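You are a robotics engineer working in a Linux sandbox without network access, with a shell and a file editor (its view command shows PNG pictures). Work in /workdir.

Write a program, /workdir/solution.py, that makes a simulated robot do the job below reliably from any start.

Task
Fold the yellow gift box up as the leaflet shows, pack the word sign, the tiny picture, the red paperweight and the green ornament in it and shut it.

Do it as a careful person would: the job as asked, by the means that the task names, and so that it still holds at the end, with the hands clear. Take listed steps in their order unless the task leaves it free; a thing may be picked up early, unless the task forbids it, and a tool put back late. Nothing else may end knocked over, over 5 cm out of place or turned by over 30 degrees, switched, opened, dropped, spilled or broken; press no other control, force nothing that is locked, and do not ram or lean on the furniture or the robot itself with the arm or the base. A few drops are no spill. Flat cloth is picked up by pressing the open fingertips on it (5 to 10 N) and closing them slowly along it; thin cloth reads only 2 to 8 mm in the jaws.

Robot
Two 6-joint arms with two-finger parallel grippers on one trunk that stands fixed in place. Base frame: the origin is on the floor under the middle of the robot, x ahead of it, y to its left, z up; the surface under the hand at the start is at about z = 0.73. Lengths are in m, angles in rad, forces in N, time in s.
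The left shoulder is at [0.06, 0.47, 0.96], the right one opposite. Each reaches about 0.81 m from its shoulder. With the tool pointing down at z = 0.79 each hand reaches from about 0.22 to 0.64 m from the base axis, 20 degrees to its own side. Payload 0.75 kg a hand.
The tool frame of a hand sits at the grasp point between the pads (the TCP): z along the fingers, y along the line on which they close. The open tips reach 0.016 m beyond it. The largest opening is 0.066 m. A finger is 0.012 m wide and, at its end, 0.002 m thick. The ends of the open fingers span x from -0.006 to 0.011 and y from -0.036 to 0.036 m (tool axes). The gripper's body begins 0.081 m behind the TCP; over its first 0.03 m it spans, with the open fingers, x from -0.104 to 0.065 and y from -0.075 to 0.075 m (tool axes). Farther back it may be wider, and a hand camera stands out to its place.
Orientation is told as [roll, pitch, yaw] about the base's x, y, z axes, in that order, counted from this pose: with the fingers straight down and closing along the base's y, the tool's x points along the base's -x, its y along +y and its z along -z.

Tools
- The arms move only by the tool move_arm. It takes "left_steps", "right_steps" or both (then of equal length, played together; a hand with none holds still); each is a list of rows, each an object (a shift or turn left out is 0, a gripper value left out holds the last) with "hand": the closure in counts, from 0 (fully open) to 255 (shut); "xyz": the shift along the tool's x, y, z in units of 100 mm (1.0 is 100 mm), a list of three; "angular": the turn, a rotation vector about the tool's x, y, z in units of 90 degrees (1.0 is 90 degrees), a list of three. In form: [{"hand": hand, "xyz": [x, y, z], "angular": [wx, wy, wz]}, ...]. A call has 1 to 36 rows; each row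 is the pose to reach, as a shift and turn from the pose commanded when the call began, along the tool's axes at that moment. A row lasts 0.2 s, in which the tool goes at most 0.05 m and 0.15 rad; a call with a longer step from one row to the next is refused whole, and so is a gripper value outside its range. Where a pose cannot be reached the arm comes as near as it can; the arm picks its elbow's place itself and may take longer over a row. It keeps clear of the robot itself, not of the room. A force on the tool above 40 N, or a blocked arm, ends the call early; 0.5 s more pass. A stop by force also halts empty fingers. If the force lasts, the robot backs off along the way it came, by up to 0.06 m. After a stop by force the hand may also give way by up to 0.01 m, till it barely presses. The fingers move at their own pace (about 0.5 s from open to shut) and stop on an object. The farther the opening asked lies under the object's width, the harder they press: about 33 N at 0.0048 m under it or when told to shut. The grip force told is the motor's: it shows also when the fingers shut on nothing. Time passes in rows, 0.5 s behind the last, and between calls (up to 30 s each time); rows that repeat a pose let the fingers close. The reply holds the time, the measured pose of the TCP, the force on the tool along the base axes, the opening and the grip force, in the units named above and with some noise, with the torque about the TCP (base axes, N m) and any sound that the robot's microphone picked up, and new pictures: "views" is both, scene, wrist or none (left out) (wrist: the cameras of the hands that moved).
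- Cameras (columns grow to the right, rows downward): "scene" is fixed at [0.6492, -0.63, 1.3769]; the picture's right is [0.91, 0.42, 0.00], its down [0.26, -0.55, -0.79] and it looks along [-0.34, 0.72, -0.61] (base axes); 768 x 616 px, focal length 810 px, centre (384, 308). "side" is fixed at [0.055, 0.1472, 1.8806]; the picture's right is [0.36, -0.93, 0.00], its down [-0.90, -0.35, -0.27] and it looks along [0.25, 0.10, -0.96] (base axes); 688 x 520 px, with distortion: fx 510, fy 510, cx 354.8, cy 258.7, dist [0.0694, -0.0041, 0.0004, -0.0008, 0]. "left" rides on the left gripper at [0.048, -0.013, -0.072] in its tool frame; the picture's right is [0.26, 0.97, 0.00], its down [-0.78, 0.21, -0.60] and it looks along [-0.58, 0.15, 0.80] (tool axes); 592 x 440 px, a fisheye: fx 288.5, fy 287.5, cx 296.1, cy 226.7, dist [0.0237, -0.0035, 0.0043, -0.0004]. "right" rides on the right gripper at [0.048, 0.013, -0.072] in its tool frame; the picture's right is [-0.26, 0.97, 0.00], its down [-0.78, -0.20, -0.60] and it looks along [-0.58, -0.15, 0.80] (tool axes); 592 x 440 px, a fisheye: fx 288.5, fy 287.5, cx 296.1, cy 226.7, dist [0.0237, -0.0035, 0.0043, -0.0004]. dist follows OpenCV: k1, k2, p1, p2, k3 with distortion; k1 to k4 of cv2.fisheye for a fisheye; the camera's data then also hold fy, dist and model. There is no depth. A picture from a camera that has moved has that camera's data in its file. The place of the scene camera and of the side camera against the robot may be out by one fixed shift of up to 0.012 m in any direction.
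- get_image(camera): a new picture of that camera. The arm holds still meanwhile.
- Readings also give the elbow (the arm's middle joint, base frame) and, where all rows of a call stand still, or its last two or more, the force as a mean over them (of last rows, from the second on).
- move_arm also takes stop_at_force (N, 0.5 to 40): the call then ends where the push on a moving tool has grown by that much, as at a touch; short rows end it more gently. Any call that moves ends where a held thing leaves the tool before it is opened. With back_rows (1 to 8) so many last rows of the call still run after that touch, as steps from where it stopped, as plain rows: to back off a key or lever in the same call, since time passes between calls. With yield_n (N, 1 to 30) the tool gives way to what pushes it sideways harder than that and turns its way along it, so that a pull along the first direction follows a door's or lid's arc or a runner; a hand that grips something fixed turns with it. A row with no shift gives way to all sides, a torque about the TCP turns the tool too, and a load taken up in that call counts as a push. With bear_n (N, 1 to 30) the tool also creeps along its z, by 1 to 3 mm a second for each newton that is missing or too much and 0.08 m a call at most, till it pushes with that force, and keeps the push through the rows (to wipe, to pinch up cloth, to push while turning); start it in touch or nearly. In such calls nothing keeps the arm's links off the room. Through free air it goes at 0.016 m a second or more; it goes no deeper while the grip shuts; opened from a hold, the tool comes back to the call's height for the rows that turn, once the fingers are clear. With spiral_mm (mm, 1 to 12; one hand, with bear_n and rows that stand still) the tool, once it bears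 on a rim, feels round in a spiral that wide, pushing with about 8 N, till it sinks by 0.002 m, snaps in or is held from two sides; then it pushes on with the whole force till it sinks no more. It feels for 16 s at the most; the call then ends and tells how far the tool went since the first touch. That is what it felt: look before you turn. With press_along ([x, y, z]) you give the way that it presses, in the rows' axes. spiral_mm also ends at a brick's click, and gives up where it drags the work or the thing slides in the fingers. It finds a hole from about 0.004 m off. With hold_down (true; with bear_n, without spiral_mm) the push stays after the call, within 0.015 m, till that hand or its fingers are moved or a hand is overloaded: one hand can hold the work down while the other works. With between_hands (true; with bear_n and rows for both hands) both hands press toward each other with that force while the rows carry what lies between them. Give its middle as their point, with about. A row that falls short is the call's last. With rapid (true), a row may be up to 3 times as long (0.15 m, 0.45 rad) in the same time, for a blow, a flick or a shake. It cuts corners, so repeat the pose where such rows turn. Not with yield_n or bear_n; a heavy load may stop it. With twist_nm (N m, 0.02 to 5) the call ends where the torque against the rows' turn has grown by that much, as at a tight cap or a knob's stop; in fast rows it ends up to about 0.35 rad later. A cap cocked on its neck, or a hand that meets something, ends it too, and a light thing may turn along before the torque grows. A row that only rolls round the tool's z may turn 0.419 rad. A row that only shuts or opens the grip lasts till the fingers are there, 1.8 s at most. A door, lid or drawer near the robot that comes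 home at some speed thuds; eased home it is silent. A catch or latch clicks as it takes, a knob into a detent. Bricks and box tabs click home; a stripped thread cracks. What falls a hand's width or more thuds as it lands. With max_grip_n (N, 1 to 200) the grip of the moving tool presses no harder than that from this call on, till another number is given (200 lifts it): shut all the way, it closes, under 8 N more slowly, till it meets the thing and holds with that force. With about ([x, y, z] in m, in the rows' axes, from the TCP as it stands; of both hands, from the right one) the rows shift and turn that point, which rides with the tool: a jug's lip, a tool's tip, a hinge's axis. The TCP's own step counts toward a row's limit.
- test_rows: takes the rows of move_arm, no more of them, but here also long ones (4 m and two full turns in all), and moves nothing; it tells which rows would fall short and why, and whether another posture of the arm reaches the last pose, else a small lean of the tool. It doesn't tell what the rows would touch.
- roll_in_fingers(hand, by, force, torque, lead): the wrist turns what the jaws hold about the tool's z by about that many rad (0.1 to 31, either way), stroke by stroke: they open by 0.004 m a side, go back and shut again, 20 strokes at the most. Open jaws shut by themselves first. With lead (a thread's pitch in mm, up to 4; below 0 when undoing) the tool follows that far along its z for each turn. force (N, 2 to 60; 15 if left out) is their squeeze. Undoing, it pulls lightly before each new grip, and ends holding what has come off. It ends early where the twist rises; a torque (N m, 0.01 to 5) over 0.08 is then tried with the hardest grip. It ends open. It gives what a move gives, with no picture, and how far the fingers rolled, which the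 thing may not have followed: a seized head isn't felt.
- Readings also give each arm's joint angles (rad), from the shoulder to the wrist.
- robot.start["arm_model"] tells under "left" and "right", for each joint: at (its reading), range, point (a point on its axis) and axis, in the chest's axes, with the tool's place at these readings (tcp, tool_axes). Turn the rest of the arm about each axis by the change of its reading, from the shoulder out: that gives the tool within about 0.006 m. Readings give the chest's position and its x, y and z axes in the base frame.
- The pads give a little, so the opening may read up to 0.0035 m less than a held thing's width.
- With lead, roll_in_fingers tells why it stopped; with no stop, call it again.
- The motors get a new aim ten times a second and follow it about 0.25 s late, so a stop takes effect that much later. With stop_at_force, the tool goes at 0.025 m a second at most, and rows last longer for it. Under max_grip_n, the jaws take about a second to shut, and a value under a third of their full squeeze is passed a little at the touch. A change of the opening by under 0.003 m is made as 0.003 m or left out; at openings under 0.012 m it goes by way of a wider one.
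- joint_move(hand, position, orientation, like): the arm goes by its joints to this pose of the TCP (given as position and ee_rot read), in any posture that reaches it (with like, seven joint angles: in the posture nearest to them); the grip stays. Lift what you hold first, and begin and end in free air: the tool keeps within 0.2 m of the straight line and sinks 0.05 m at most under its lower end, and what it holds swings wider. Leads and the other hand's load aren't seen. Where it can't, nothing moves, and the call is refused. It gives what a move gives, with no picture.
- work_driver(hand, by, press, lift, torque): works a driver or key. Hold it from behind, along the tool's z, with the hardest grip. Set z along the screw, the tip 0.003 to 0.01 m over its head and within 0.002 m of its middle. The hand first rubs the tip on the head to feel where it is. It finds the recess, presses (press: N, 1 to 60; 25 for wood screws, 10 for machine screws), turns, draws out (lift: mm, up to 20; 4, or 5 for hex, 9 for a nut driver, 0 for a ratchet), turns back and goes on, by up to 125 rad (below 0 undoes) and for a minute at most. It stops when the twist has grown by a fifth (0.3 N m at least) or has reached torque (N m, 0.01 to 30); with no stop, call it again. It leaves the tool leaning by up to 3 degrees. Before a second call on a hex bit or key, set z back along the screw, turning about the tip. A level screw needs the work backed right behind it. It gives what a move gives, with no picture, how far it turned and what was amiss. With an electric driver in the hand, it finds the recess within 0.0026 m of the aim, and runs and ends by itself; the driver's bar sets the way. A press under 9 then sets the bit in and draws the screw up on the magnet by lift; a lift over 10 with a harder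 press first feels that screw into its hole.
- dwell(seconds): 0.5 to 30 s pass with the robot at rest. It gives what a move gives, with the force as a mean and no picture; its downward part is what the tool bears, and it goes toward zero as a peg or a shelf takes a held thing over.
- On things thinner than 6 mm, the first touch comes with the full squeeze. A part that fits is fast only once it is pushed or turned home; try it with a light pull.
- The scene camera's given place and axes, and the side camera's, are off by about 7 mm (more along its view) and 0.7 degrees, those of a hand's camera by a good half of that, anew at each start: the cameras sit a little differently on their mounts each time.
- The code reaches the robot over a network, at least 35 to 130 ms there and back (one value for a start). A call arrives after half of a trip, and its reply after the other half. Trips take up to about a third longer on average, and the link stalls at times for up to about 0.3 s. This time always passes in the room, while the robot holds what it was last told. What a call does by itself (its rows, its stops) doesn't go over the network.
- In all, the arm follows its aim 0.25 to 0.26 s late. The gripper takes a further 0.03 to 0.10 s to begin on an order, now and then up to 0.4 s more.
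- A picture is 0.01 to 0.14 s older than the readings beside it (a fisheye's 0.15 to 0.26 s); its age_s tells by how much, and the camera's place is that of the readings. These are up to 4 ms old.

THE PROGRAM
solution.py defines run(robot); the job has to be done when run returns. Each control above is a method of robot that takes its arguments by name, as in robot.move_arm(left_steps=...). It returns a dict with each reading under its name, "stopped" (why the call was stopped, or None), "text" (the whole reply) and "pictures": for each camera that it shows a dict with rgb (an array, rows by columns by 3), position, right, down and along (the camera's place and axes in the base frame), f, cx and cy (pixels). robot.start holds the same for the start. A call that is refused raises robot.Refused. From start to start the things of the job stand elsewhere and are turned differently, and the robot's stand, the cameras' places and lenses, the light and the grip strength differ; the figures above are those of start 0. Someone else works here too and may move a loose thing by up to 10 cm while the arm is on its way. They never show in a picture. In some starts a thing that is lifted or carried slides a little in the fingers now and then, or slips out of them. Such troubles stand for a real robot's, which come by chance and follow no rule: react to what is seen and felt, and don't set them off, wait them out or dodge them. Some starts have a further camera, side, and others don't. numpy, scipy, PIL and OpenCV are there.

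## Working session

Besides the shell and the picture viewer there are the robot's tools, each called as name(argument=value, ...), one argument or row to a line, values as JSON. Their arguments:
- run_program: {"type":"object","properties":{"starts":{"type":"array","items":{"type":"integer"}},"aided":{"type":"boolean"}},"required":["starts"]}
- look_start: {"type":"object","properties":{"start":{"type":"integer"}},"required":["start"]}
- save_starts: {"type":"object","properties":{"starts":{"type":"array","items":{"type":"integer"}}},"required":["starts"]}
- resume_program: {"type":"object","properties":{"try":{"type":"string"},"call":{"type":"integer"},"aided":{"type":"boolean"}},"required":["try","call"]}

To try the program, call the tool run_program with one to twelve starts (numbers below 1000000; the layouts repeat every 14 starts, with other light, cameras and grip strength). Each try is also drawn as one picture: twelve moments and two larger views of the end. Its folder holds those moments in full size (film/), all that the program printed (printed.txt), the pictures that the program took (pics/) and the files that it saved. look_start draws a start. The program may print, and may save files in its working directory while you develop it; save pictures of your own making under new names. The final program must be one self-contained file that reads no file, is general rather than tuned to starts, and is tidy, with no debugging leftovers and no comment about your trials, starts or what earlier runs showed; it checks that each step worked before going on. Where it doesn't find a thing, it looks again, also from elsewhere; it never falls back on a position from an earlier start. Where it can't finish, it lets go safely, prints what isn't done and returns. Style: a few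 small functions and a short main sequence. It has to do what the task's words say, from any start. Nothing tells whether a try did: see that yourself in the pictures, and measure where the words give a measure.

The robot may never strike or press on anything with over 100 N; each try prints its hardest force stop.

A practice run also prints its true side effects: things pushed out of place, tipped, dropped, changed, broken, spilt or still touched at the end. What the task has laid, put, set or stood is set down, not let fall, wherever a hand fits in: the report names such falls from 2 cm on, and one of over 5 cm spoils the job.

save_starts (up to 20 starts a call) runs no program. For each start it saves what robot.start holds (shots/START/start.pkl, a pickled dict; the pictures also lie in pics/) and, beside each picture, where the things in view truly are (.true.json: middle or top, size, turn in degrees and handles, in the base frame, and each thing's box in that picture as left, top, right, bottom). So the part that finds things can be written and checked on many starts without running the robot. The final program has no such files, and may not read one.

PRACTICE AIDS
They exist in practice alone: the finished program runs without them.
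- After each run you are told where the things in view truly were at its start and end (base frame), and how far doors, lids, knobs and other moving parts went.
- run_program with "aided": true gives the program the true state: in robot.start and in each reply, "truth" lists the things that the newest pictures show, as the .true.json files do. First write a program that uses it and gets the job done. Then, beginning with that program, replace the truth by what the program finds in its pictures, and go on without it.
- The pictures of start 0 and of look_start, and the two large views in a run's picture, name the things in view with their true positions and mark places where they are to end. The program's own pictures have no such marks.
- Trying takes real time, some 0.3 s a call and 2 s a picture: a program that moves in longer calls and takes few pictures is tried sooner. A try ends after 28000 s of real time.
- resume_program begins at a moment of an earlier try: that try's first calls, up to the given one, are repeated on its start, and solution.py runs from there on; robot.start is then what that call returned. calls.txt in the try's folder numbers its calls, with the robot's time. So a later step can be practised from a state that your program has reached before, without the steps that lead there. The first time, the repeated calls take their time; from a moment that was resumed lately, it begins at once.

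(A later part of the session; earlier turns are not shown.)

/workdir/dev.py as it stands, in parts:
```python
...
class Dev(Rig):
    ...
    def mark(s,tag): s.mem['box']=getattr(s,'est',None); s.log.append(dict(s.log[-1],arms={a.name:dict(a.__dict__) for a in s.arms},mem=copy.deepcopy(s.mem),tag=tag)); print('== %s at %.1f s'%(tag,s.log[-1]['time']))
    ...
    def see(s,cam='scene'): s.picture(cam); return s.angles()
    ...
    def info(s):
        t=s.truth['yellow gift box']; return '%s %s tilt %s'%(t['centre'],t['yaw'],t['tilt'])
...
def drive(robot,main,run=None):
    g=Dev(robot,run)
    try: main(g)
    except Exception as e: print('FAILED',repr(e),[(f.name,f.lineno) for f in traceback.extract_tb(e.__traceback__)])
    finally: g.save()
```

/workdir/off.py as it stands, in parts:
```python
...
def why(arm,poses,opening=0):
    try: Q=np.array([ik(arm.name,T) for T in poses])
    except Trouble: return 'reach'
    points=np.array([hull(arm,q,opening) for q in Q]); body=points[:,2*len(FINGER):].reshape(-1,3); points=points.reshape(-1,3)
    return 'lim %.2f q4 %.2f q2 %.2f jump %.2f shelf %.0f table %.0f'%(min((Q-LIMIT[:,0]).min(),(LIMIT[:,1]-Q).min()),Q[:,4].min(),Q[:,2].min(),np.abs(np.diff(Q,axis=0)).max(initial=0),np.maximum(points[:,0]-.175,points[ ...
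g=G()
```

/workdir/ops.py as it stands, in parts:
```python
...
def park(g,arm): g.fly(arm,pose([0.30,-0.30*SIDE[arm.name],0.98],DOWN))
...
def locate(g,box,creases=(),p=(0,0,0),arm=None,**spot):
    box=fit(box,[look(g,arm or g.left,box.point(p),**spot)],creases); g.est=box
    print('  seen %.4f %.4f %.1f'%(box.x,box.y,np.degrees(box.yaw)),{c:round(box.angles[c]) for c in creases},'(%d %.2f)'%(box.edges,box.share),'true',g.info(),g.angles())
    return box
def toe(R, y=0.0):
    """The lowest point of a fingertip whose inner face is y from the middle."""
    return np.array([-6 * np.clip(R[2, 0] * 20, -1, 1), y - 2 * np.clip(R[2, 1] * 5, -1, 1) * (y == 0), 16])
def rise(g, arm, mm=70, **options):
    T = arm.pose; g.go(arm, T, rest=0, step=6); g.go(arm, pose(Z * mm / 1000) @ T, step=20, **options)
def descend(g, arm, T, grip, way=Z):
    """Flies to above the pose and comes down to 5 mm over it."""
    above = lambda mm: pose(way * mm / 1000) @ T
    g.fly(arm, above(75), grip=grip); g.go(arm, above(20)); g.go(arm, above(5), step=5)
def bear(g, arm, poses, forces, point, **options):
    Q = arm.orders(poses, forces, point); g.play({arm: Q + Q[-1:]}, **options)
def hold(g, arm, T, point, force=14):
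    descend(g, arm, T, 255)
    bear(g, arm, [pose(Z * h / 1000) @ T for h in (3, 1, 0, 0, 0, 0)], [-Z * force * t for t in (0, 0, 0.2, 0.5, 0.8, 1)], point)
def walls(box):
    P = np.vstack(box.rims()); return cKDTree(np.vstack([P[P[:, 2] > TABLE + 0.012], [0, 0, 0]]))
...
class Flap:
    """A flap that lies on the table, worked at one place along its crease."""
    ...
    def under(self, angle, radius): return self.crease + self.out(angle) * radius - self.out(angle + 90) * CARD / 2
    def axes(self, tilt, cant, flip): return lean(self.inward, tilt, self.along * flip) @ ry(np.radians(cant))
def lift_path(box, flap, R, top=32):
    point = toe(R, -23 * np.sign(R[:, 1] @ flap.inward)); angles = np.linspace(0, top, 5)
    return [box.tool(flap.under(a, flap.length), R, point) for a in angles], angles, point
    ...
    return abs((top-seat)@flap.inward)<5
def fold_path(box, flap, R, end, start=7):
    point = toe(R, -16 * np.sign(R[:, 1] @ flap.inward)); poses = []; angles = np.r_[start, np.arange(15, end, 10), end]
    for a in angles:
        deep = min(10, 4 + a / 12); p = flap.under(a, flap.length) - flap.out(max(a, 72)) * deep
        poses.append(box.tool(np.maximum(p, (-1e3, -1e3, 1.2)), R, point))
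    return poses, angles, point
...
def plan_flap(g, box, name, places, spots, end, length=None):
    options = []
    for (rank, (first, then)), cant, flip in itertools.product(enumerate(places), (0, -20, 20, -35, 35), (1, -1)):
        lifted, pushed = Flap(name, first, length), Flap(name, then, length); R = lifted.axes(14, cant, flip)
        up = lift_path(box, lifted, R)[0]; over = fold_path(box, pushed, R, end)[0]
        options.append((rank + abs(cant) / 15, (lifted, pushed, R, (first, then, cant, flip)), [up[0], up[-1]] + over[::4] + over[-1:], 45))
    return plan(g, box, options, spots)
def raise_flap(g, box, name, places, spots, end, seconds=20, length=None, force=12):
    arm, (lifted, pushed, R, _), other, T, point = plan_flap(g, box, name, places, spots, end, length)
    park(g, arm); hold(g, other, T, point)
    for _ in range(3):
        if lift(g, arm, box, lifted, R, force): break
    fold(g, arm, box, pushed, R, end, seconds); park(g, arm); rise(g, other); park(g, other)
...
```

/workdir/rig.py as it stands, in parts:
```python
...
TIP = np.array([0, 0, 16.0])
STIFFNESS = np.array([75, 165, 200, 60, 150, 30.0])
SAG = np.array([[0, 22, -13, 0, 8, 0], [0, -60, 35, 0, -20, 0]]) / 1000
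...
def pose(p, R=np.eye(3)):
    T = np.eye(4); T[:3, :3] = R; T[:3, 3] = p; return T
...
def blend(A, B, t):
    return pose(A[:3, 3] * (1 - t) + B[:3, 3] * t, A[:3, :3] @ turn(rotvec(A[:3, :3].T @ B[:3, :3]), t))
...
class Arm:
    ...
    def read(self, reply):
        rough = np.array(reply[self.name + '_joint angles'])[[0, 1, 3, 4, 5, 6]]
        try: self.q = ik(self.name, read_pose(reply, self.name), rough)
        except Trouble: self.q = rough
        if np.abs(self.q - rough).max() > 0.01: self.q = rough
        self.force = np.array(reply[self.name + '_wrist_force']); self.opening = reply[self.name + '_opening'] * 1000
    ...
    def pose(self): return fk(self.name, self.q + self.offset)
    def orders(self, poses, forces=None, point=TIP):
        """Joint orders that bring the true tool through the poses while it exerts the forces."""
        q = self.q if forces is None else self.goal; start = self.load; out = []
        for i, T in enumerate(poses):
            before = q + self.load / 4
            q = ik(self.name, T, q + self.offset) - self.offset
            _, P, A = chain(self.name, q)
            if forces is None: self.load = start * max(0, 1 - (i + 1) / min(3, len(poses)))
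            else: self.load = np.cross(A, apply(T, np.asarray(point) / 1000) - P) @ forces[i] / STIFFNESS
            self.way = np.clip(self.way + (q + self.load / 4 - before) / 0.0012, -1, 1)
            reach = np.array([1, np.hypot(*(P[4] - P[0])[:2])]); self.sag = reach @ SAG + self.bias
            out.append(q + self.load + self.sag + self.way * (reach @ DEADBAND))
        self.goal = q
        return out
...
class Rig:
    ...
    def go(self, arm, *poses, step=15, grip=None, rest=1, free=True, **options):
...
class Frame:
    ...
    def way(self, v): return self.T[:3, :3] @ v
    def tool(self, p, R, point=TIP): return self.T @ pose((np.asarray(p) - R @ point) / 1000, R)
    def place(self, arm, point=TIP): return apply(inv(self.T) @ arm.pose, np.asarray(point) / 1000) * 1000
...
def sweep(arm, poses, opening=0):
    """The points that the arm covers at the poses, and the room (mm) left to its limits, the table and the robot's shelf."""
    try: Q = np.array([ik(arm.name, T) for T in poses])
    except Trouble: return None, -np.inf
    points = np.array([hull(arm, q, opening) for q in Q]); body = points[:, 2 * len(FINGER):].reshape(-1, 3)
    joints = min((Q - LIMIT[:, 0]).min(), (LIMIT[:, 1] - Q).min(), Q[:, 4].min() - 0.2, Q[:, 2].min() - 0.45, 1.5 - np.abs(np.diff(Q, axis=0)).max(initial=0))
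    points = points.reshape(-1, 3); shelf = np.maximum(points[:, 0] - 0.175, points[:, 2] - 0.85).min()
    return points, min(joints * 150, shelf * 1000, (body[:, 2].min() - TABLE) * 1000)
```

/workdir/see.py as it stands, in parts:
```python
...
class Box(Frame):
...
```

```bash
cd /workdir && cat dev.py off.py t1.py solution.py; ls runs; nproc; free -g
```

```text
import pickle, copy, traceback
from rig import *
from scipy.spatial import cKDTree
from see import *
def _box(x,y,z,d=8):
    g=np.stack(np.meshgrid(*[np.linspace(a,b,max(2,int((b-a)/d)+1)) for a,b in (x,y,z)]),-1).reshape(-1,3); return g
BODY=np.vstack([_box((-22,18),(-77,77),(-100,-75)),_box((-40,22),(-32,32),(-215,-100),12),_box((-120,-40),(-23,23),(-140,-96),11),_box((18,65),(-22,22),(-95,-70),11)])
def cloud(name,q,opening):
    T,P,A=chain(name,q); F=[]
    for z in np.arange(16,-76,-6):
        t=min(1,(16-z)/64); F+=[(x*(6+21*t),s*(opening/2+y),z) for x in(-1,0,1) for s in(-1,1) for y in(4*t,2+26*t)]
    return apply(T,np.vstack([F,BODY])/1e3),np.linspace(P[2],P[3],20)
def clear(a,b):
    (A,fa),(B,fb)=a,b; t=cKDTree(A)
    return 1e3*min(t.query(B)[0].min(),t.query(fb)[0].min()-.035,cKDTree(B).query(fa)[0].min()-.035,cKDTree(fa).query(fb)[0].min()-.07)
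class Dev(Rig):
    def __init__(s,robot,run=None):
        super().__init__(robot); s.log=[]; s.truth={}; s.pics=[]; s.mem={}
        if run:
            L=pickle.load(open('/workdir/runs/%s/log.pkl'%run,'rb')); t=robot.start['time']
            k=max(i for i in range(len(L)) if abs(L[i]['time']-t)<=min(abs(l['time']-t) for l in L)+1e-6); s.log=L[:k+1]; print('restored',k,L[k]['time'],t,L[k].get('tag'))
            for a in s.arms: a.__dict__.update(L[k]['arms'][a.name])
            s.truth=L[k]['truth']; s.mem=L[k]['mem']; s.est=s.mem['box']
        else: s.note(robot.start)
    def note(s,r,tag=None):
        s.mem['box']=getattr(s,'est',None)
        for t in r.get('truth',[]): s.truth[t['name'].replace('yellow gift box ','')]=t
        s.log.append(dict(time=r.get('time',s.reply['time']),arms={a.name:dict(a.__dict__) for a in s.arms},truth=dict(s.truth),mem=copy.deepcopy(s.mem),tag=tag))
        if r.get('pictures'): s.pics.append(dict(s.log[-1],pictures=r['pictures'],reply={k:v for k,v in s.reply.items() if k not in('pictures','text','truth')},now=r.get('truth')))
    def mark(s,tag): s.mem['box']=getattr(s,'est',None); s.log.append(dict(s.log[-1],arms={a.name:dict(a.__dict__) for a in s.arms},mem=copy.deepcopy(s.mem),tag=tag)); print('== %s at %.1f s'%(tag,s.log[-1]['time']))
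    def take(s,r):
        super().take(r); s.note(r)
        extra=[l for l in r['text'].split('\n') if not l.strip().startswith(('left_','right_','time','chest','left joints','right joints','stops so far','hardest press'))]
        if extra: print('   >> %.0fs'%r['time'],' | '.join(extra)[:260])
        return r
    def play(s,orders,**kw):
        N=max(map(len,orders.values())); m=1e9
        for i in list(range(0,N,3))+[N-1]:
            m=min(m,clear(*[cloud(a.name,(orders[a][min(i,len(orders[a])-1)]-a.load-a.sag if a in orders else a.q)+a.offset,a.opening) for a in s.arms]))
        if m<12: print('   !! hands within %.0f mm at %.0fs'%(m,s.reply['time']))
        for a,Q in orders.items():
            Q=np.array(Q)
            if np.abs(Q[:,4]).min()<.15 or (Q<LIMIT[:,0]).any() or (Q>LIMIT[:,1]).any(): print('   !! joints',a.name,Q.min(0),Q.max(0))
        return super().play(orders,**kw)
    def picture(s,camera):
        r=s.robot.get_image(camera=camera); s.note(r); return r['pictures'][camera]
    def see(s,cam='scene'): s.picture(cam); return s.angles()
    def angles(s): return ' '.join('%s=%.0f'%(''.join(w[0] for w in k.split()).upper() if k!='lid' else 'LID',t['now']) for k,t in sorted(s.truth.items()) if abs(t.get('now',0))>.5)
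    def box(s):
        t=s.truth['yellow gift box']; return Box(*t['centre'][:2],np.radians(t['yaw']))
    def info(s):
        t=s.truth['yellow gift box']; return '%s %s tilt %s'%(t['centre'],t['yaw'],t['tilt'])
    def save(s): pickle.dump(s.log,open('log.pkl','wb')); pickle.dump(s.pics,open('pics.pkl','wb'))
def drive(robot,main,run=None):
    g=Dev(robot,run)
    try: main(g)
    except Exception as e: print('FAILED',repr(e),[(f.name,f.lineno) for f in traceback.extract_tb(e.__traceback__)])
    finally: g.save()
import pickle,time
from ops import *
import ops
class G:
    def __init__(s):
        st=pickle.load(open('/workdir/shots/1/start.pkl','rb')); s.left,s.right=s.arms=[Arm(n,st) for n in SIDE]
def why(arm,poses,opening=0):
    try: Q=np.array([ik(arm.name,T) for T in poses])
    except Trouble: return 'reach'
    points=np.array([hull(arm,q,opening) for q in Q]); body=points[:,2*len(FINGER):].reshape(-1,3); points=points.reshape(-1,3)
    return 'lim %.2f q4 %.2f q2 %.2f jump %.2f shelf %.0f table %.0f'%(min((Q-LIMIT[:,0]).min(),(LIMIT[:,1]-Q).min()),Q[:,4].min(),Q[:,2].min(),np.abs(np.diff(Q,axis=0)).max(initial=0),np.maximum(points[:,0]-.175,points[:,2]-.85).min()*1e3,(body[:,2].min()-TABLE)*1e3)
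g=G()
from off import *
import json,glob
B=[Box(.35,.145,np.radians(-45))]
for k in range(14):
    t=[t for t in json.load(open('shots/%d/pics/000_scene.true.json'%k))['things'] if t['name']=='yellow gift box'][0]; B.append(Box(*t['centre'][:2],np.radians(t['yaw'])))
for k,box in enumerate(B):
  for s in (-1,1):
    t=time.time(); print(k-1,s,end='')
    try: plan_flap(g,box,('side',s),[(-10,10),(10,30),(-30,-30),(40,40)],[(0,-30),(-25*s,-30),(0,-50),(0,0),(-25*s,0)],132)
    except Trouble as e: print(' none')
print(time.time()-t)
import sys; sys.path.insert(0,'/workdir')
from dev import *; from ops import *
def run(robot): drive(robot,main,'016_start1')
def main(g):
    W=Frame(0,0,0); out=[]
    for arm,p,tilt in ((g.left,(330,340,0),0),(g.left,(600,290,0),15),(g.right,(600,40,0),35)):
        if arm is g.right: park(g,g.left); p=(500,20,0)
        o=outward(arm,W,p); t=np.cross(Z,o); R=lean(o,tilt); pt=toe(R); T=W.tool(p,R,pt); hold(g,arm,T,pt,12)
        for F in [-Z*f for f in (6,12,16,12)]+[-Z*12+d*f for d in (o,t) for f in (3,6,3,0,-3,-6,-3,0)]:
            bear(g,arm,[T]*2,[F]*2,pt); _,P,A=chain(arm.name,arm.q); J=np.cross(A,apply(arm.pose,pt/1000)-P)
            out.append((np.array([o,t,Z])@F,-np.array([o,t,Z])@arm.force,np.array([o,t,Z])@(W.place(arm,pt)-p),ik(arm.name,arm.command,arm.q)-arm.q,-J@arm.force))
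        rise(g,arm)
    pickle.dump(out,open('id.pkl','wb'))
    for k in range(3):
        D=out[20*k:20*k+20]; e=np.array([d[3] for d in D]); tau=np.array([d[4] for d in D])
        print('K',[round(np.polyfit(e[:,j],tau[:,j],1)[0]) for j in range(5)],[round(np.corrcoef(e[:,j],tau[:,j])[0,1],2) for j in range(5)])
        print(' '.join('%.0f,%.0f,%.0f>%.0f,%.0f,%.0f'%(*d[0],*d[1]) for d in D[:4]+D[5:12:2]+D[13:20:2])); print('  moved',np.ptp([d[2] for d in D],axis=0),[round(d[2][2],1) for d in D[:4]])
002_start5
003_start5
004_start5
005_start5
006_start5
007_start5
008_start5
009_start5
010_start5
011_start5
012_start5
013_start5
014_start5
015_start1
016_start1
017_start1
018_start1
019_start1
019_start5
020_start1
021_start1
022_start1
023_start1
024_start1
025_start1
026_start1
027_start1
2
               total        used        free      shared  buff/cache   available
Mem:               3           0           3           0           0           3
Swap:              0           0           0
```

```bash
cd /workdir && ls start0 start0/pics runs/020_start1 runs/011_start5; cat runs/020_start1/printed.txt | head -60; cat start0/pics/000_scene.true.json 2>/dev/null | head -5; cat shots/1/pics/000_scene.true.json | python3 -c "
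import json,sys
d=json.load(sys.stdin)
for k,v in d.items():
    if k!='things': print(k,v)
for t in d['things']: print(t)"
```

```text
runs/011_start5:
calls.txt
film
film.png
log.pkl
pics
printed.txt
solution.py

runs/020_start1:
calls.txt
film
film.png
log.pkl
pics
pics.pkl
printed.txt
solution.py

start0:
pics

start0/pics:
000_left.json
000_left.png
000_right.json
000_right.png
000_scene.json
000_scene.png
000_side.json
000_side.png
restored 38 99.3 99.4 dragged
  seen 0.3294 0.1346 -47.4 {} (262 0.96 0.21) true [0.324, 0.127, 0.731] -48.0 tilt 0 
  plan 17 left [-125.   25.    0.] (0, -35, 3) (19, 29, (40, 35, -45))
  hold [  1.328 -33.05    6.9  ] [-0.8  0.  30.4]
3 3 5  over [-3.845  6.08 ] 66; down [-4.772 -0.757] 66; shut [-4.505 -0.493] 56; 2.0N up [13.564 24.616] 39;  ->  [0.325, 0.128, 0.731] -48.0 tilt 0
5 4 5  over [-5.392  5.734] 66; down [-5.292 -0.723] 66; shut [-5.135 -0.857] 52; 3.6N up [15.76  24.559] 35;  ->  [0.325, 0.128, 0.731] -48.0 tilt 0
8 5 5  over [-2.512  6.245] 66; down [-5.556 -0.64 ] 66; shut [-5.495 -0.802] 42; 6.2N up [18.452 24.657] 26;  ->  [0.325, 0.128, 0.731] -48.0 tilt 0
12 5 5  over [-5.418  5.555] 66; down [-1.969 -0.471] 66; shut [ 0.236 -0.81 ] 30; 11.0N up [ 6.195 17.72 ] 20; LS=28 -> LS=8 [0.327, 0.127, 0.731] -49.0 tilt 0
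  seen 0.3317 0.1330 -48.3 {('side', -1): 5} (276 0.96 0.23) true [0.327, 0.126, 0.732] -49.0 tilt 0 LS=8
== side at 218.3 s
  plan 19 right [125. -50.   0.] (0, 0, 3) (28, 27, (30, -35, 45))
  hold [2.398 0.449 4.85 ] [-0.8 -1.2 21.1]
3 3 5  over [-3.654  4.823] 66; down [-3.714 -0.746] 66; shut [-0.056 -0.685] 29; 1.8N up [24.105 29.066] 11; LS=8 RS=1 -> LS=8 RS=1 [0.327, 0.126, 0.731] -49.0 tilt 0
5 4 5  over [-3.711  7.169] 66; down [-4.128 -0.434] 66; shut [-3.939 -0.632] 22; 3.7N up [31.064 31.745] 0; LS=8 RS=1 -> LS=8 RS=1 [0.327, 0.126, 0.731] -49.0 tilt 0
8 5 5  over [-4.783  5.311] 66; down [-4.487 -0.609] 66; shut [ 0.105 -0.749] 20; 6.1N up [30.898 28.482] 0; LS=8 -> LS=8 [0.326, 0.126, 0.731] -49.0 tilt 0
12 5 5  over [-2.471  7.826] 66; down [-3.808 -0.593] 66; shut [ 0.623 -0.605] 17; 12.3N up [30.569 26.973] 0; LS=8 RS=1 -> LS=8 RS=1 [0.326, 0.126, 0.731] -49.0 tilt 0
  seen 0.3310 0.1341 -48.4 {('side', 1): 1} (280 0.97 0.18) true [0.326, 0.127, 0.731] -49.0 tilt 0 LS=8 RS=1
== side at 328.9 s
time_s 0.0
{'name': 'yellow gift box', 'centre': [0.292, 0.093, 0.731], 'size': [0.171, 0.141, 0.003], 'yaw': -47.0, 'tilt': 0, 'foot_top_z': [0.73, 0.733], 'box': [315, 285, 425, 373]}
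{'name': 'word sign', 'centre': [0.559, -0.056, 0.75], 'size': [0.084, 0.026, 0.022], 'yaw': -60.0, 'tilt': 0, 'foot_top_z': [0.739, 0.761], 'box': [252, 427, 304, 463]}
{'name': 'yellow gift box inside', 'top': [0.293, 0.094, 0.733], 'size': [0.144, 0.104], 'yaw': -47.0}
{'name': 'tiny picture', 'centre': [0.596, -0.151, 0.748], 'size': [0.052, 0.052, 0.019], 'yaw': -74.0, 'tilt': 0, 'foot_top_z': [0.739, 0.758], 'box': [199, 443, 235, 483]}
{'name': 'red paperweight', 'centre': [0.466, -0.092, 0.751], 'size': [0.036, 0.036, 0.024], 'yaw': -52.0, 'tilt': 0, 'foot_top_z': [0.739, 0.763], 'box': [252, 382, 279, 409]}
{'name': 'green ornament', 'centre': [0.504, -0.179, 0.75], 'size': [0.046, 0.046, 0.022], 'yaw': -86.0, 'tilt': 0, 'foot_top_z': [0.739, 0.761], 'box': [199, 401, 227, 427]}
{'name': 'yellow gift box back wall', 'centre': [0.358, 0.154, 0.731], 'moves': 'turns', 'axis': [0.68, -0.74, 0.0], 'pivot': [0.344, 0.141, 0.731], 'now': -0.0, 'shut_open': [90.0, 0.0], 'box': [361, 325, 440, 386]}
{'name': 'yellow gift box right back ear', 'centre': [0.429, 0.076, 0.731], 'handles': [[0.438, 0.09, 0.731]], 'moves': 'turns', 'axis': [0.68, -0.74, 0.0], 'pivot': [0.413, 0.06, 0.731], 'now': 0.0, 'shut_open': [90.0, 0.0], 'box': [345, 372, 374, 396]}
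{'name': 'yellow gift box right side', 'centre': [0.363, 0.015, 0.731], 'moves': 'turns', 'axis': [-0.74, -0.68, 0.0], 'pivot': [0.35, 0.03, 0.731], 'now': 0.0, 'shut_open': [90.0, 0.0], 'box': [301, 328, 360, 383]}
{'name': 'yellow gift box left back ear', 'centre': [0.287, 0.231, 0.731], 'handles': [[0.304, 0.236, 0.731]], 'moves': 'turns', 'axis': [0.68, -0.74, 0.0], 'pivot': [0.27, 0.216, 0.731], 'now': 0.0, 'shut_open': [90.0, 0.0], 'box': [426, 315, 450, 338]}
{'name': 'yellow gift box lid', 'centre': [0.421, 0.211, 0.731], 'moves': 'turns', 'axis': [0.68, -0.74, 0.0], 'pivot': [0.373, 0.167, 0.731], 'now': -0.0, 'shut_open': [90.0, 0.0], 'box': [376, 339, 487, 433]}
{'name': 'yellow gift box left side', 'centre': [0.221, 0.17, 0.731], 'moves': 'turns', 'axis': [0.74, 0.68, 0.0], 'pivot': [0.234, 0.156, 0.731], 'now': 0.0, 'shut_open': [90.0, 0.0], 'box': [381, 277, 439, 324]}
{'name': 'yellow gift box right front ear', 'centre': [0.296, -0.046, 0.731], 'handles': [[0.279, -0.056, 0.731]], 'moves': 'turns', 'axis': [-0.68, 0.74, 0.0], 'pivot': [0.314, -0.031, 0.731], 'now': 0.0, 'shut_open': [90.0, 0.0], 'box': [291, 314, 315, 338]}
{'name': 'yellow gift box front wall', 'centre': [0.225, 0.032, 0.731], 'moves': 'turns', 'axis': [-0.68, 0.74, 0.0], 'pivot': [0.24, 0.045, 0.731], 'now': -0.0, 'shut_open': [90.0, 0.0], 'box': [303, 274, 380, 327]}
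{'name': 'yellow gift box right lid wing', 'centre': [0.488, 0.143, 0.731], 'handles': [[0.499, 0.142, 0.731]], 'moves': 'turns', 'axis': [-0.74, -0.68, 0.0], 'pivot': [0.476, 0.152, 0.731], 'now': 0.0, 'shut_open': [90.0, 0.0], 'box': [375, 387, 422, 437]}
{'name': 'yellow gift box left lid wing', 'centre': [0.358, 0.283, 0.731], 'handles': [[0.359, 0.295, 0.731]], 'moves': 'turns', 'axis': [0.74, 0.68, 0.0], 'pivot': [0.366, 0.271, 0.731], 'now': 0.0, 'shut_open': [90.0, 0.0], 'box': [440, 338, 490, 379]}
```

View /workdir/start0/pics/000_scene.png

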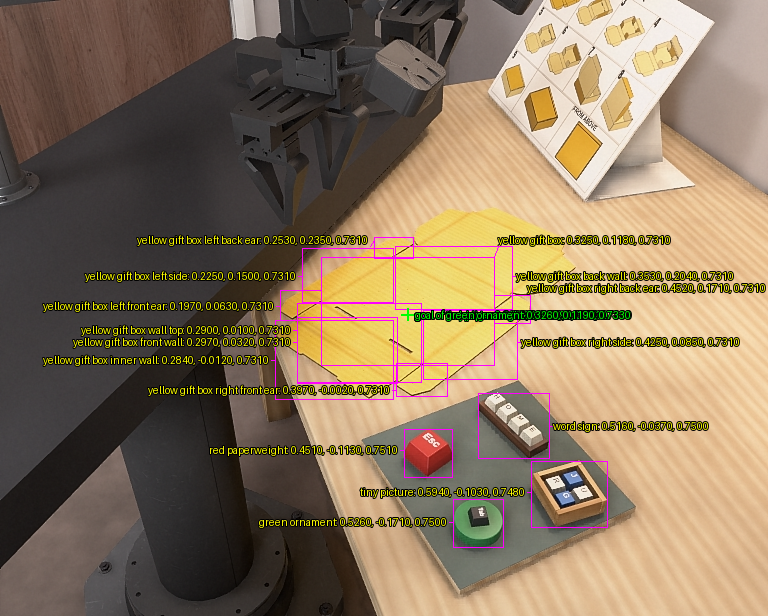

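View /workdir/start0/pics/000_side.png

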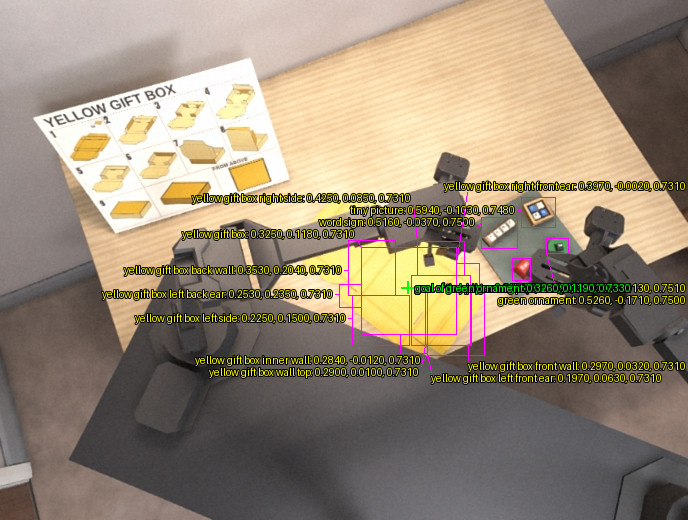

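```bash
cd /workdir
python3 - <<'E'
import re
s=open('rig.py').read()
s=s.replace("STIFFNESS = np.array([75, 165, 200, 60, 150, 30.0])","STIFFNESS = np.array([70, 280, 330, 32, 130, 30.0])")
s=s.replace("before = q + self.load / 4\n","before = q\n").replace("(q + self.load / 4 - before) / 0.0012","(q - before) / 0.0012")
s=s.replace("Q[:, 4].min() - 0.2,","Q[:, 4].min() - 0.03,")
open('rig.py','w').write(s)
s=open('ops.py').read()
a=s.index("def hold("); b=s.index("def walls(")
s=s[:a]+'''def hold(g, arm, T, point, force=20, against=np.zeros(3)):
    descend(g, arm, T, 255)
    bear(g, arm, [pose(Z * h / 1000) @ T for h in (3, 1, 0, 0, 0, 0, 0, 0)], [-Z * force * t + against * u for t, u in ((0, 0), (0, 0), (0.2, 0), (0.5, 0), (0.8, 0), (1, 0), (1, 0.5), (1, 1))], point)
'''+s[b:]
a=s.index("def lift_path("); b=s.index("def fold_path(")
s=s[:a]+'''def lift_path(box, flap, R, top=36):
    point = toe(R, -33 * np.sign(R[:, 1] @ flap.inward)); angles = np.r_[0:10:1.25, 10:top + 1:4]
    return [box.tool(flap.under(a, flap.length), R, point) for a in angles], angles, point
def lift(g, arm, box, flap, R, force=11, lead=5):
    """Raises a flat flap by its edge: the closing finger presses on the edge and takes it up by friction."""
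    poses, angles, point = lift_path(box, flap, R)
    start = box.tool(flap.under(0, flap.length + 3.5), R, point); push = box.way(flap.inward) * lead
    descend(g, arm, start, 0); bear(g, arm, [pose(Z * h / 1000) @ start for h in (3, 1, 0, -1)], [-Z * f for f in (0, 0, 1, 2)], point)
    def where(t,a=None):
        p=box.place(arm,point*(1,arm.opening/66,1))-flap.crease; u=-p@flap.inward
        print(t,'r%.1f z%.1f a%.0f o%.0f F%s'%(np.hypot(u,p[2])-flap.length,p[2]+1.5,np.degrees(np.arctan2(p[2]+1.5,u)),arm.opening,(-np.array([box.way(flap.inward),Z])@arm.force).round()),end='; '); return p
    where('  down')
    bear(g, arm, [blend(start, poses[0], t) for t in (0.33, 0.67, 1)], [push * t - Z * 2 for t in (0.33, 0.67, 1)], point); where('lead')
    arm.grip = 255; bear(g, arm, poses[:1] * 10, [push - Z * 2] * 10, point, max_grip_n=force); where('seat')
    F = [push + Z * (min(a, 5) * 0.4 - 2) for a in angles]
    for i, j in ((0, 5), (5, 9), (9, 12), (12, 20)):
        bear(g, arm, poses[i:j], F[i:j], point); where('up')
    g.see(arm.name); print(g.angles(),end=' ')
    arm.grip = 0; bear(g, arm, poses[-1:] * 3, [push * t for t in (0.6, 0.3, 0)], point, max_grip_n=200)
    g.go(arm, pose(box.way(-flap.inward * 0.012)) @ poses[-1], step=8); rise(g, arm, 40, views='wrist'); print('->',g.angles(),g.info())
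    return True
'''+s[b:]
s=s.replace("(0, -20, 20, -35, 35), (1, -1)):\n        lifted","(0,), (1, -1)):\n        lifted").replace("lifted.axes(14, cant, flip)","lifted.axes(8, cant, flip)")
s=s.replace("park(g, arm); hold(g, other, T, point)\n","park(g, arm); hold(g, other, T, point, against=box.way(-lifted.inward * 4)); print('  holder', other.force)\n")
open('ops.py','w').write(s)
E
cat > solution.py <<'E'
import sys; sys.path.insert(0,'/workdir')
from dev import *; from ops import *
def run(robot): drive(robot,main,'016_start1')
def main(g):
    box=g.est; park(g,g.left); box=locate(g,box)
    for s in (-1,1):
        raise_flap(g,box,('side',s),[(10,10),(30,30),(-10,-10),(45,45)],[(0,-30),(-25*s,-30),(0,-50),(0,0),(-25*s,0)],132)
        box.angles['side',s]=80; box=locate(g,box,[('side',s)]); g.mark('side')
E
cat > t1.py <<'E'
from off import *
for box in (Box(.3294,.1346,np.radians(-47.4)),Box(.36,.145,np.radians(-45))):
  for s in (-1,1):
    t=time.time()
    try: plan_flap(g,box,('side',s),[(10,10),(30,30),(-10,-10),(45,45)],[(0,-30),(-25*s,-30),(0,-50),(0,0),(-25*s,0)],132)
    except Trouble as e:
        print(' none')
        for fl in (1,-1):
            f=Flap(('side',s),10); R=f.axes(8,0,fl); print(why(g.left,lift_path(box,f,R)[0][::7],45))
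    print(time.time()-t)
E
python3 t1.py
```

```text
  plan 25 left (30, 30, 0, 1) hold ((25, -30), 40, 35, -45)
0.17631006240844727
  plan 10 left (45, 45, 0, 1) hold ((0, -30), 40, -35, 45)
1.1267597675323486
  plan 26 left (45, 45, 0, 1) hold ((25, -30), 40, 0, 0)
0.1534407138824463
  plan 22 left (45, 45, 0, 1) hold ((-25, -30), 40, 0, 0)
0.6661996841430664
```

resume_program(
  try="016_start1",
  call=36,
  aided=true,
)

```text
start 1: the program ran to its end; ended at 301 s after 71 calls; force stops 0; side effects: none; picture: runs/028_start1/film.png
truly, at the start (base frame, m): yellow gift box middle [0.292, 0.093, 0.731], turned -47.0 degrees; word sign middle [0.559, -0.056, 0.75], turned -60.0 degrees; yellow gift box inside top [0.293, 0.094, 0.733], turned -47.0 degrees; tiny picture middle [0.596, -0.151, 0.748], turned -74.0 degrees; red paperweight middle [0.466, -0.092, 0.751], turned -52.0 degrees; green ornament middle [0.504, -0.179, 0.75], turned -86.0 degrees; yellow gift box back wall middle [0.358, 0.154, 0.731], turned to -0.0 degrees (shut 90.0, open 0.0); yellow gift box right back ear middle [0.429, 0.076, 0.731], turned to 0.0 degrees (shut 90.0, open 0.0); yellow gift box right side middle [0.363, 0.015, 0.731], turned to 0.0 degrees (shut 90.0, open 0.0); yellow gift box left back ear middle [0.287, 0.231, 0.731], turned to 0.0 degrees (shut 90.0, open 0.0); yellow gift box lid middle [0.421, 0.211, 0.731], turned to -0.0 degrees (shut 90.0, open 0.0); yellow gift box left side middle [0.221, 0.17, 0.731], turned to 0.0 degrees (shut 90.0, open 0.0); yellow gift box right front ear middle [0.296, -0.046, 0.731], turned to 0.0 degrees (shut 90.0, open 0.0); yellow gift box front wall middle [0.225, 0.032, 0.731], turned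 to -0.0 degrees (shut 90.0, open 0.0); yellow gift box right lid wing middle [0.488, 0.143, 0.731], turned to 0.0 degrees (shut 90.0, open 0.0); yellow gift box left lid wing middle [0.358, 0.283, 0.731], turned to 0.0 degrees (shut 90.0, open 0.0)
truly, at the end (base frame, m): yellow gift box middle [0.326, 0.133, 0.731], turned -46.0 degrees; word sign middle [0.559, -0.056, 0.75], turned -60.0 degrees; yellow gift box inside top [0.327, 0.134, 0.733], turned -46.0 degrees; tiny picture middle [0.596, -0.151, 0.748], turned -74.0 degrees; red paperweight middle [0.466, -0.092, 0.751], turned -52.0 degrees; green ornament middle [0.504, -0.179, 0.75], turned -86.0 degrees; yellow gift box left side middle [0.253, 0.209, 0.734], turned to 7.2 degrees (shut 90.0, open 0.0); yellow gift box back wall middle [0.391, 0.196, 0.731], turned to 0.0 degrees (shut 90.0, open 0.0); yellow gift box front wall middle [0.261, 0.07, 0.732], turned to 1.0 degrees (shut 90.0, open 0.0); yellow gift box left back ear middle [0.318, 0.271, 0.734], turned to 0.2 degrees (shut 90.0, open 0.0); yellow gift box wall top middle [0.245, 0.054, 0.732], turned to -0.0 degrees (shut 90.0, open 0.0); yellow gift box left front ear middle [0.188, 0.145, 0.734], turned to 0.1 degrees (shut 90.0, open 0.0); yellow gift box right side middle [0.399, 0.057, 0.732], turned to 0.2 degrees (shut 90.0, open 0.0); yellow gift box inner wall middle [0.228, 0.039, 0.733], turned to -0.0 degrees (shut 90.0, open 0.0); yellow gift box right back ear middle [0.463, 0.12, 0.732], turned to 0.1 degrees (shut 90.0, open 0.0); yellow gift box right front ear middle [0.333, -0.006, 0.732], turned to 0.0 degrees (shut 90.0, open 0.0)
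truly, parts that move: yellow gift box back wall turns from 90 (shut) to 0 (open) degrees: -0 at the start, -0 to 0.1 on the way, 0 at the end; yellow gift box right back ear turns from 90 (shut) to 0 (open) degrees: 0 at the start, 0 to 0.1 on the way, 0.1 at the end; yellow gift box right side turns from 90 (shut) to 0 (open) degrees: 0 at the start, 0 to 0.2 on the way, 0.2 at the end; yellow gift box left back ear turns from 90 (shut) to 0 (open) degrees: 0 at the start, 0 to 0.2 on the way, 0.2 at the end; yellow gift box lid turns from 90 (shut) to 0 (open) degrees: -0 at the start, -0 to -0 on the way, 0 at the end; yellow gift box left side turns from 90 (shut) to 0 (open) degrees: 0 at the start, -0.1 to 26.7 on the way, 7.2 at the end; yellow gift box right front ear turns from 90 (shut) to 0 (open) degrees: 0 at the start, 0 to 0 on the way, 0 at the end; yellow gift box front wall turns from 90 (shut) to 0 (open) degrees: -0 at the start, -0 to 1.1 on the way, 1 at the end
restored 38 99.3 99.4 dragged
  seen 0.3294 0.1345 -47.4 {} (265 0.96) true [0.324, 0.127, 0.731] -48.0 tilt 0 
  plan 25 left (30, 30, 0, 1) hold ((25, -30), 40, 35, -45)
  holder [ -2.5 -11.9  27. ]
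  down r2.4 z-0.6 a-1 o66 F[-1. -8.]; lead r0.2 z0.0 a0 o66 F[12. -3.]; seat r-3.3 z-0.6 a-1 o37 F[ 17. -17.]; up r-5.7 z-0.3 a-1 o29 F[10.  8.]; up r-7.6 z1.2 a2 o21 F[11. 11.]; up r-9.1 z8.6 a16 o15 F[15. 12.]; up r-8.8 z17.2 a33 o12 F[21.  4.]; LS=27 -> LS=7 [0.332, 0.125, 0.731] -51.0 tilt 0
  folded [0.6 0.5 0.5] 31.9 LS=7 -> LS=7 [0.332, 0.126, 0.731] -51.0 tilt 0
  seen 0.3369 0.1331 -50.0 {('side', -1): 36} (247 0.87) true [0.332, 0.126, 0.732] -51.0 tilt 0 LS=7
== side at 207.3 s
  plan 16 left (45, 45, 0, 1) hold ((0, -30), 40, -35, 0)
  holder [-4.9 -3.  26.6]
  down r4.2 z-1.6 a-2 o66 F[ 2. -6.]; lead r-2.7 z-1.6 a-2 o66 F[18.  3.]; seat r-33.2 z6.1 a56 o0 F[11.  1.]; up r-34.6 z6.3 a78 o0 F[4. 3.]; up r-33.8 z7.2 a86 o0 F[10.  6.]; up r-23.6 z17.4 a90 o0 F[17.  6.]; up r-15.8 z24.8 a99 o0 F[17.  5.]; FW=1 LS=7 -> FW=1 LS=7 [0.325, 0.133, 0.731] -46.0 tilt 0
  folded [-2.9 -0.4 -2.2] 31.6 FW=1 LS=7 -> FW=1 LS=7 [0.326, 0.133, 0.731] -46.0 tilt 0
  seen 0.3307 0.1400 -45.1 {('side', 1): 91} (248 0.89) true [0.326, 0.133, 0.731] -46.0 tilt 0 FW=1 LS=7
== side at 301.2 s
```

```bash
cd /workdir && cat lay.py geo.py mont.py; python3 lay.py; ls -la pics
```

```text
from core import *; from geo import *; import json,glob
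ims=[]
for s in range(14):
    T={}
    for f in glob.glob(f'shots/{s}/pics/*.true.json'):
        for v in json.load(open(f)).values():
            if isinstance(v,list):
                for x in v: T[x['name']]=x
    res=.003; f=f'shots/{s}/pics/000_scene.png'; p=loadpic(f)
    im=rectify(p,(0,0),-np.pi/2,(-.6,.5),(0,.9),res,.73)[:,:,::-1].copy()
    px=lambda P:np.c_[(-P[:,1]+.6)/res,(.9-P[:,0])/res].round().astype(np.int32)
    b=T['yellow gift box']; O=np.vstack([HALF,HALF[::-1]*[-1,1]])/1e3@rz(D(b['yaw']))[:2,:2].T+b['centre'][:2]
    cv2.polylines(im,[px(O)],True,(0,0,255),1)
    for n in ['word sign','tiny picture','red paperweight','green ornament']:
        if n in T: cv2.circle(im,tuple(px(np.array([T[n]['centre']]))[0].tolist()),5,(255,0,0),1)
    for y in (-.47,.47):
        c=tuple(px(np.array([[.06,y]]))[0].tolist()); cv2.circle(im,c,int(.6/res),(0,255,0),1); cv2.circle(im,c,4,(0,255,0),-1)
    cv2.line(im,(0,int(.74/res)),(400,int(.74/res)),(255,255,0),1)
    cv2.putText(im,f"{s} {b['yaw']:.0f} {b['centre'][0]:.2f},{b['centre'][1]:.2f}",(3,15),0,.5,(255,255,255),2); ims.append(im)
ims+=[ims[0]*0]*2
cv2.imwrite('pics/m.png',np.vstack([np.hstack(ims[i:i+4]) for i in range(0,16,4)]))
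import numpy as np, cv2, json
def loadpic(path):
    p=json.load(open(path[:-4]+'.json')); p={k:(np.array(v) if isinstance(v,list) else v) for k,v in p.items()}
    p['rgb']=cv2.imread(path)[:,:,::-1].copy(); return p
def campose(p):
    T=np.eye(4); R=np.array([p['right'],p['down'],p['along']]).T
    u,_,v=np.linalg.svd(R); T[:3,:3]=u@v; T[:3,3]=p['position']; return T
def proj(p,X,T=None):
    T=campose(p) if T is None else T
    c=(np.asarray(X)-T[:3,3])@T[:3,:3]
    x,y,z=c[...,0],c[...,1],c[...,2]
    m=p.get('model')
    if m=='fisheye':
        r=np.hypot(x,y)+1e-12; t=np.arctan2(r,z); k=p['dist']; t2=t*t
        s=t*(1+t2*(k[0]+t2*(k[1]+t2*(k[2]+t2*k[3]))))/r
        u,v=x*s,y*s
    else:
        u,v=x/z,y/z
        if m=='radial':
            k=p['dist']; r2=u*u+v*v; g=1+r2*(k[0]+r2*(k[1]+r2*k[4]))
            u,v=u*g+2*k[2]*u*v+k[3]*(r2+2*u*u),v*g+k[2]*(r2+2*v*v)+2*k[3]*u*v
    return np.stack([p['cx']+p['f']*u,p['cy']+p.get('fy',p['f'])*v],-1)
def rectify(p,c,yaw,xr,yr,res,z=0.732,T=None):
    xs=np.arange(*xr,res); ys=np.arange(yr[1],yr[0],-res)
    X,Y=np.meshgrid(xs,ys); ca,sa=np.cos(yaw),np.sin(yaw)
    P=np.stack([c[0]+ca*X-sa*Y,c[1]+sa*X+ca*Y,np.full_like(X,z)],-1)
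    uv=proj(p,P,T).astype(np.float32)
    return cv2.remap(p['rgb'],uv[...,0],uv[...,1],cv2.INTER_CUBIC)
import cv2, numpy as np, sys
def mont(paths,out,cols=2,w=None,labels=None):
    ims=[cv2.imread(p) if isinstance(p,str) else p for p in paths]
    w=w or ims[0].shape[1]
    ims=[cv2.resize(i,(w,int(i.shape[0]*w/i.shape[1])),interpolation=cv2.INTER_AREA if w<i.shape[1] else cv2.INTER_CUBIC) for i in ims]
    h=max(i.shape[0] for i in ims)
    ims=[np.pad(i,((0,h-i.shape[0]),(0,0),(0,0))) for i in ims]
    for k,(i,p) in enumerate(zip(ims,paths)):
        t=labels[k] if labels else (p.split('/')[-1][:-4] if isinstance(p,str) else str(k))
        cv2.putText(i,t,(4,16),0,0.55,(0,0,255),2)
    while len(ims)%cols: ims.append(np.zeros_like(ims[0]))
    cv2.imwrite(out,np.vstack([np.hstack(ims[i:i+cols]) for i in range(0,len(ims),cols)]))
if __name__=='__main__':
    mont(sys.argv[3:],'pics/m.png',int(sys.argv[1]),int(sys.argv[2]))
total 11984
drwxr-xr-x 2 agent agent    4096 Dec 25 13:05 .
drwxr-xr-x 7 agent agent    4096 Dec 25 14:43 ..
-rw-r--r-- 1 agent agent 4460924 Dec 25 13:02 all_scene.png
-rw-r--r-- 1 agent agent 4067547 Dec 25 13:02 all_side.png
-rw-r--r-- 1 agent agent 1407411 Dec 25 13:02 leaf5.png
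-rw-r--r-- 1 agent agent 2316951 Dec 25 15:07 m.png
```

View /workdir/pics/m.png

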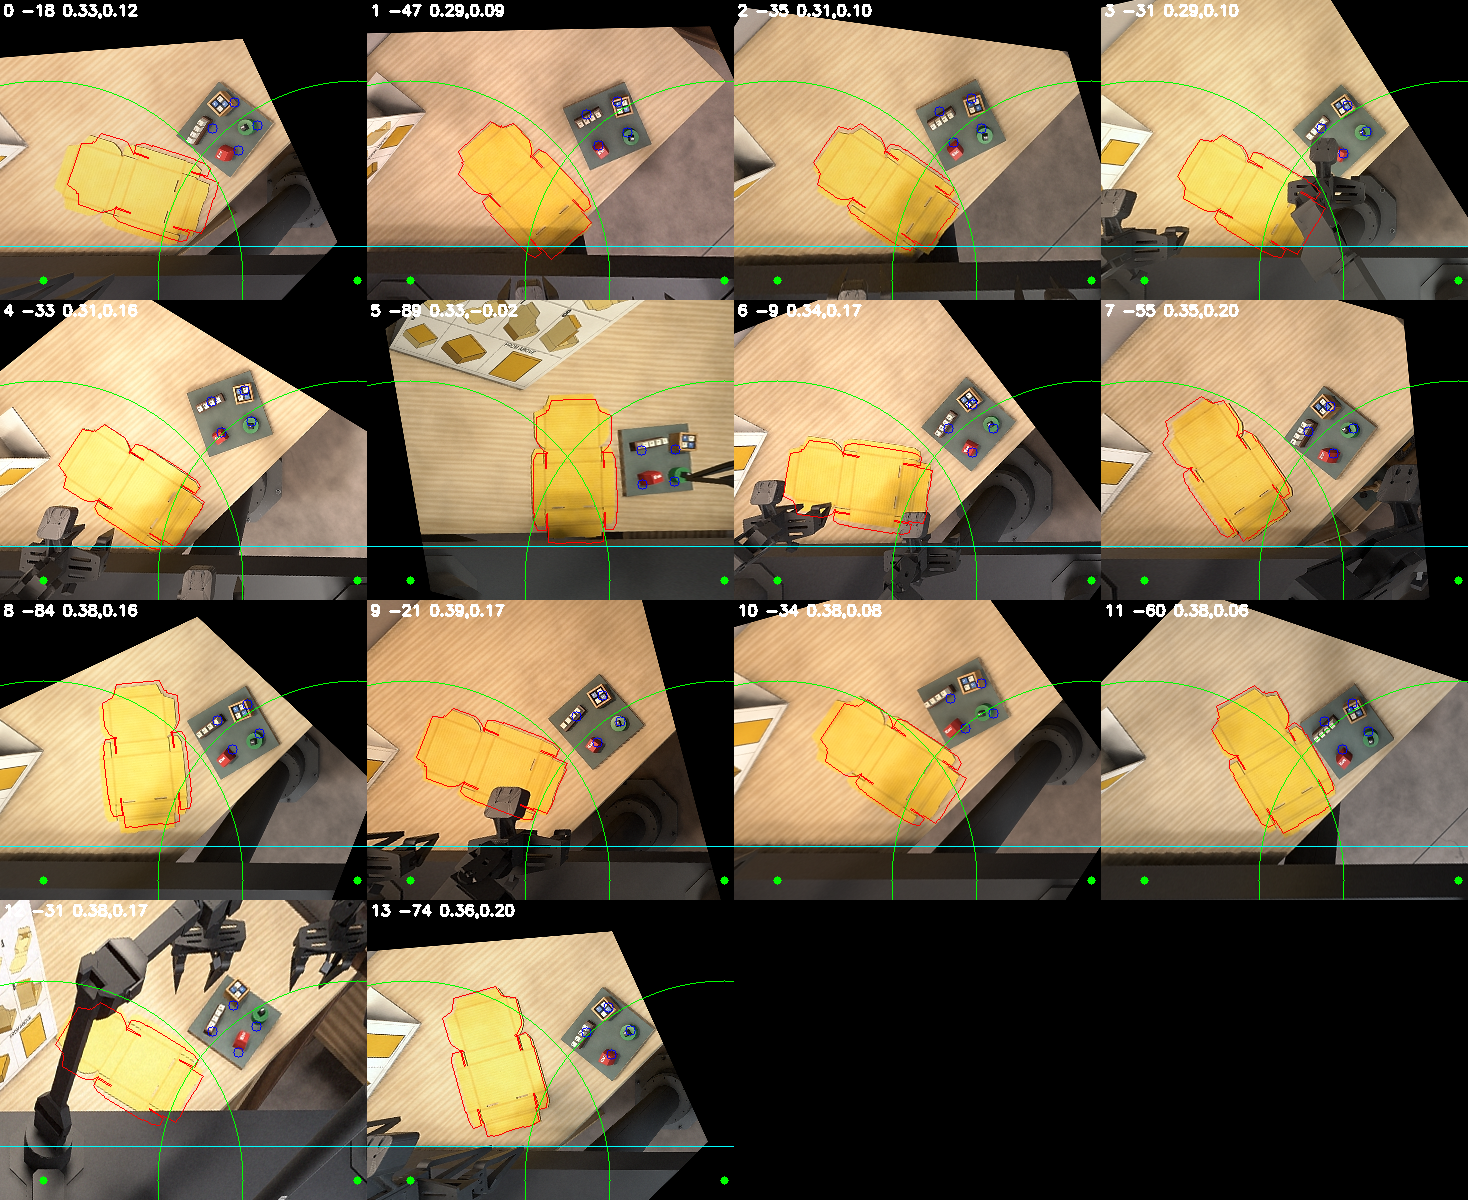

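View /workdir/pics/leaf5.png

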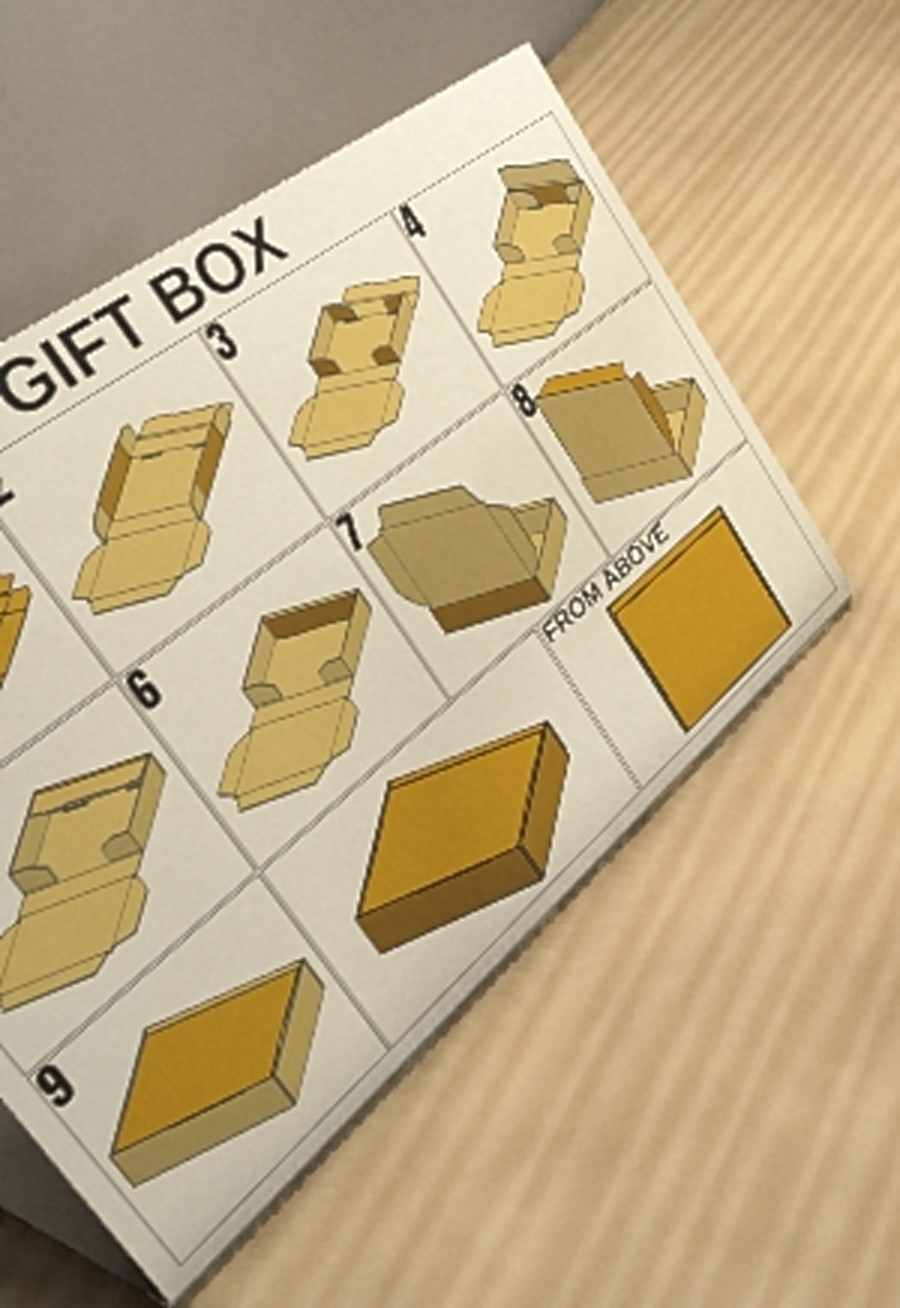

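```bash
cd /workdir && sed -i 's/def lift(g, arm, box, flap, R, force=11, lead=5)/def lift(g, arm, box, flap, R, force=4, lead=1.5)/; s/length=None, force=12):/length=None, force=4):/' ops.py && grep -n "force=4" ops.py
```

```text
84:def lift(g, arm, box, flap, R, force=4, lead=1.5):
123:def raise_flap(g, box, name, places, spots, end, seconds=20, length=None, force=4):
```

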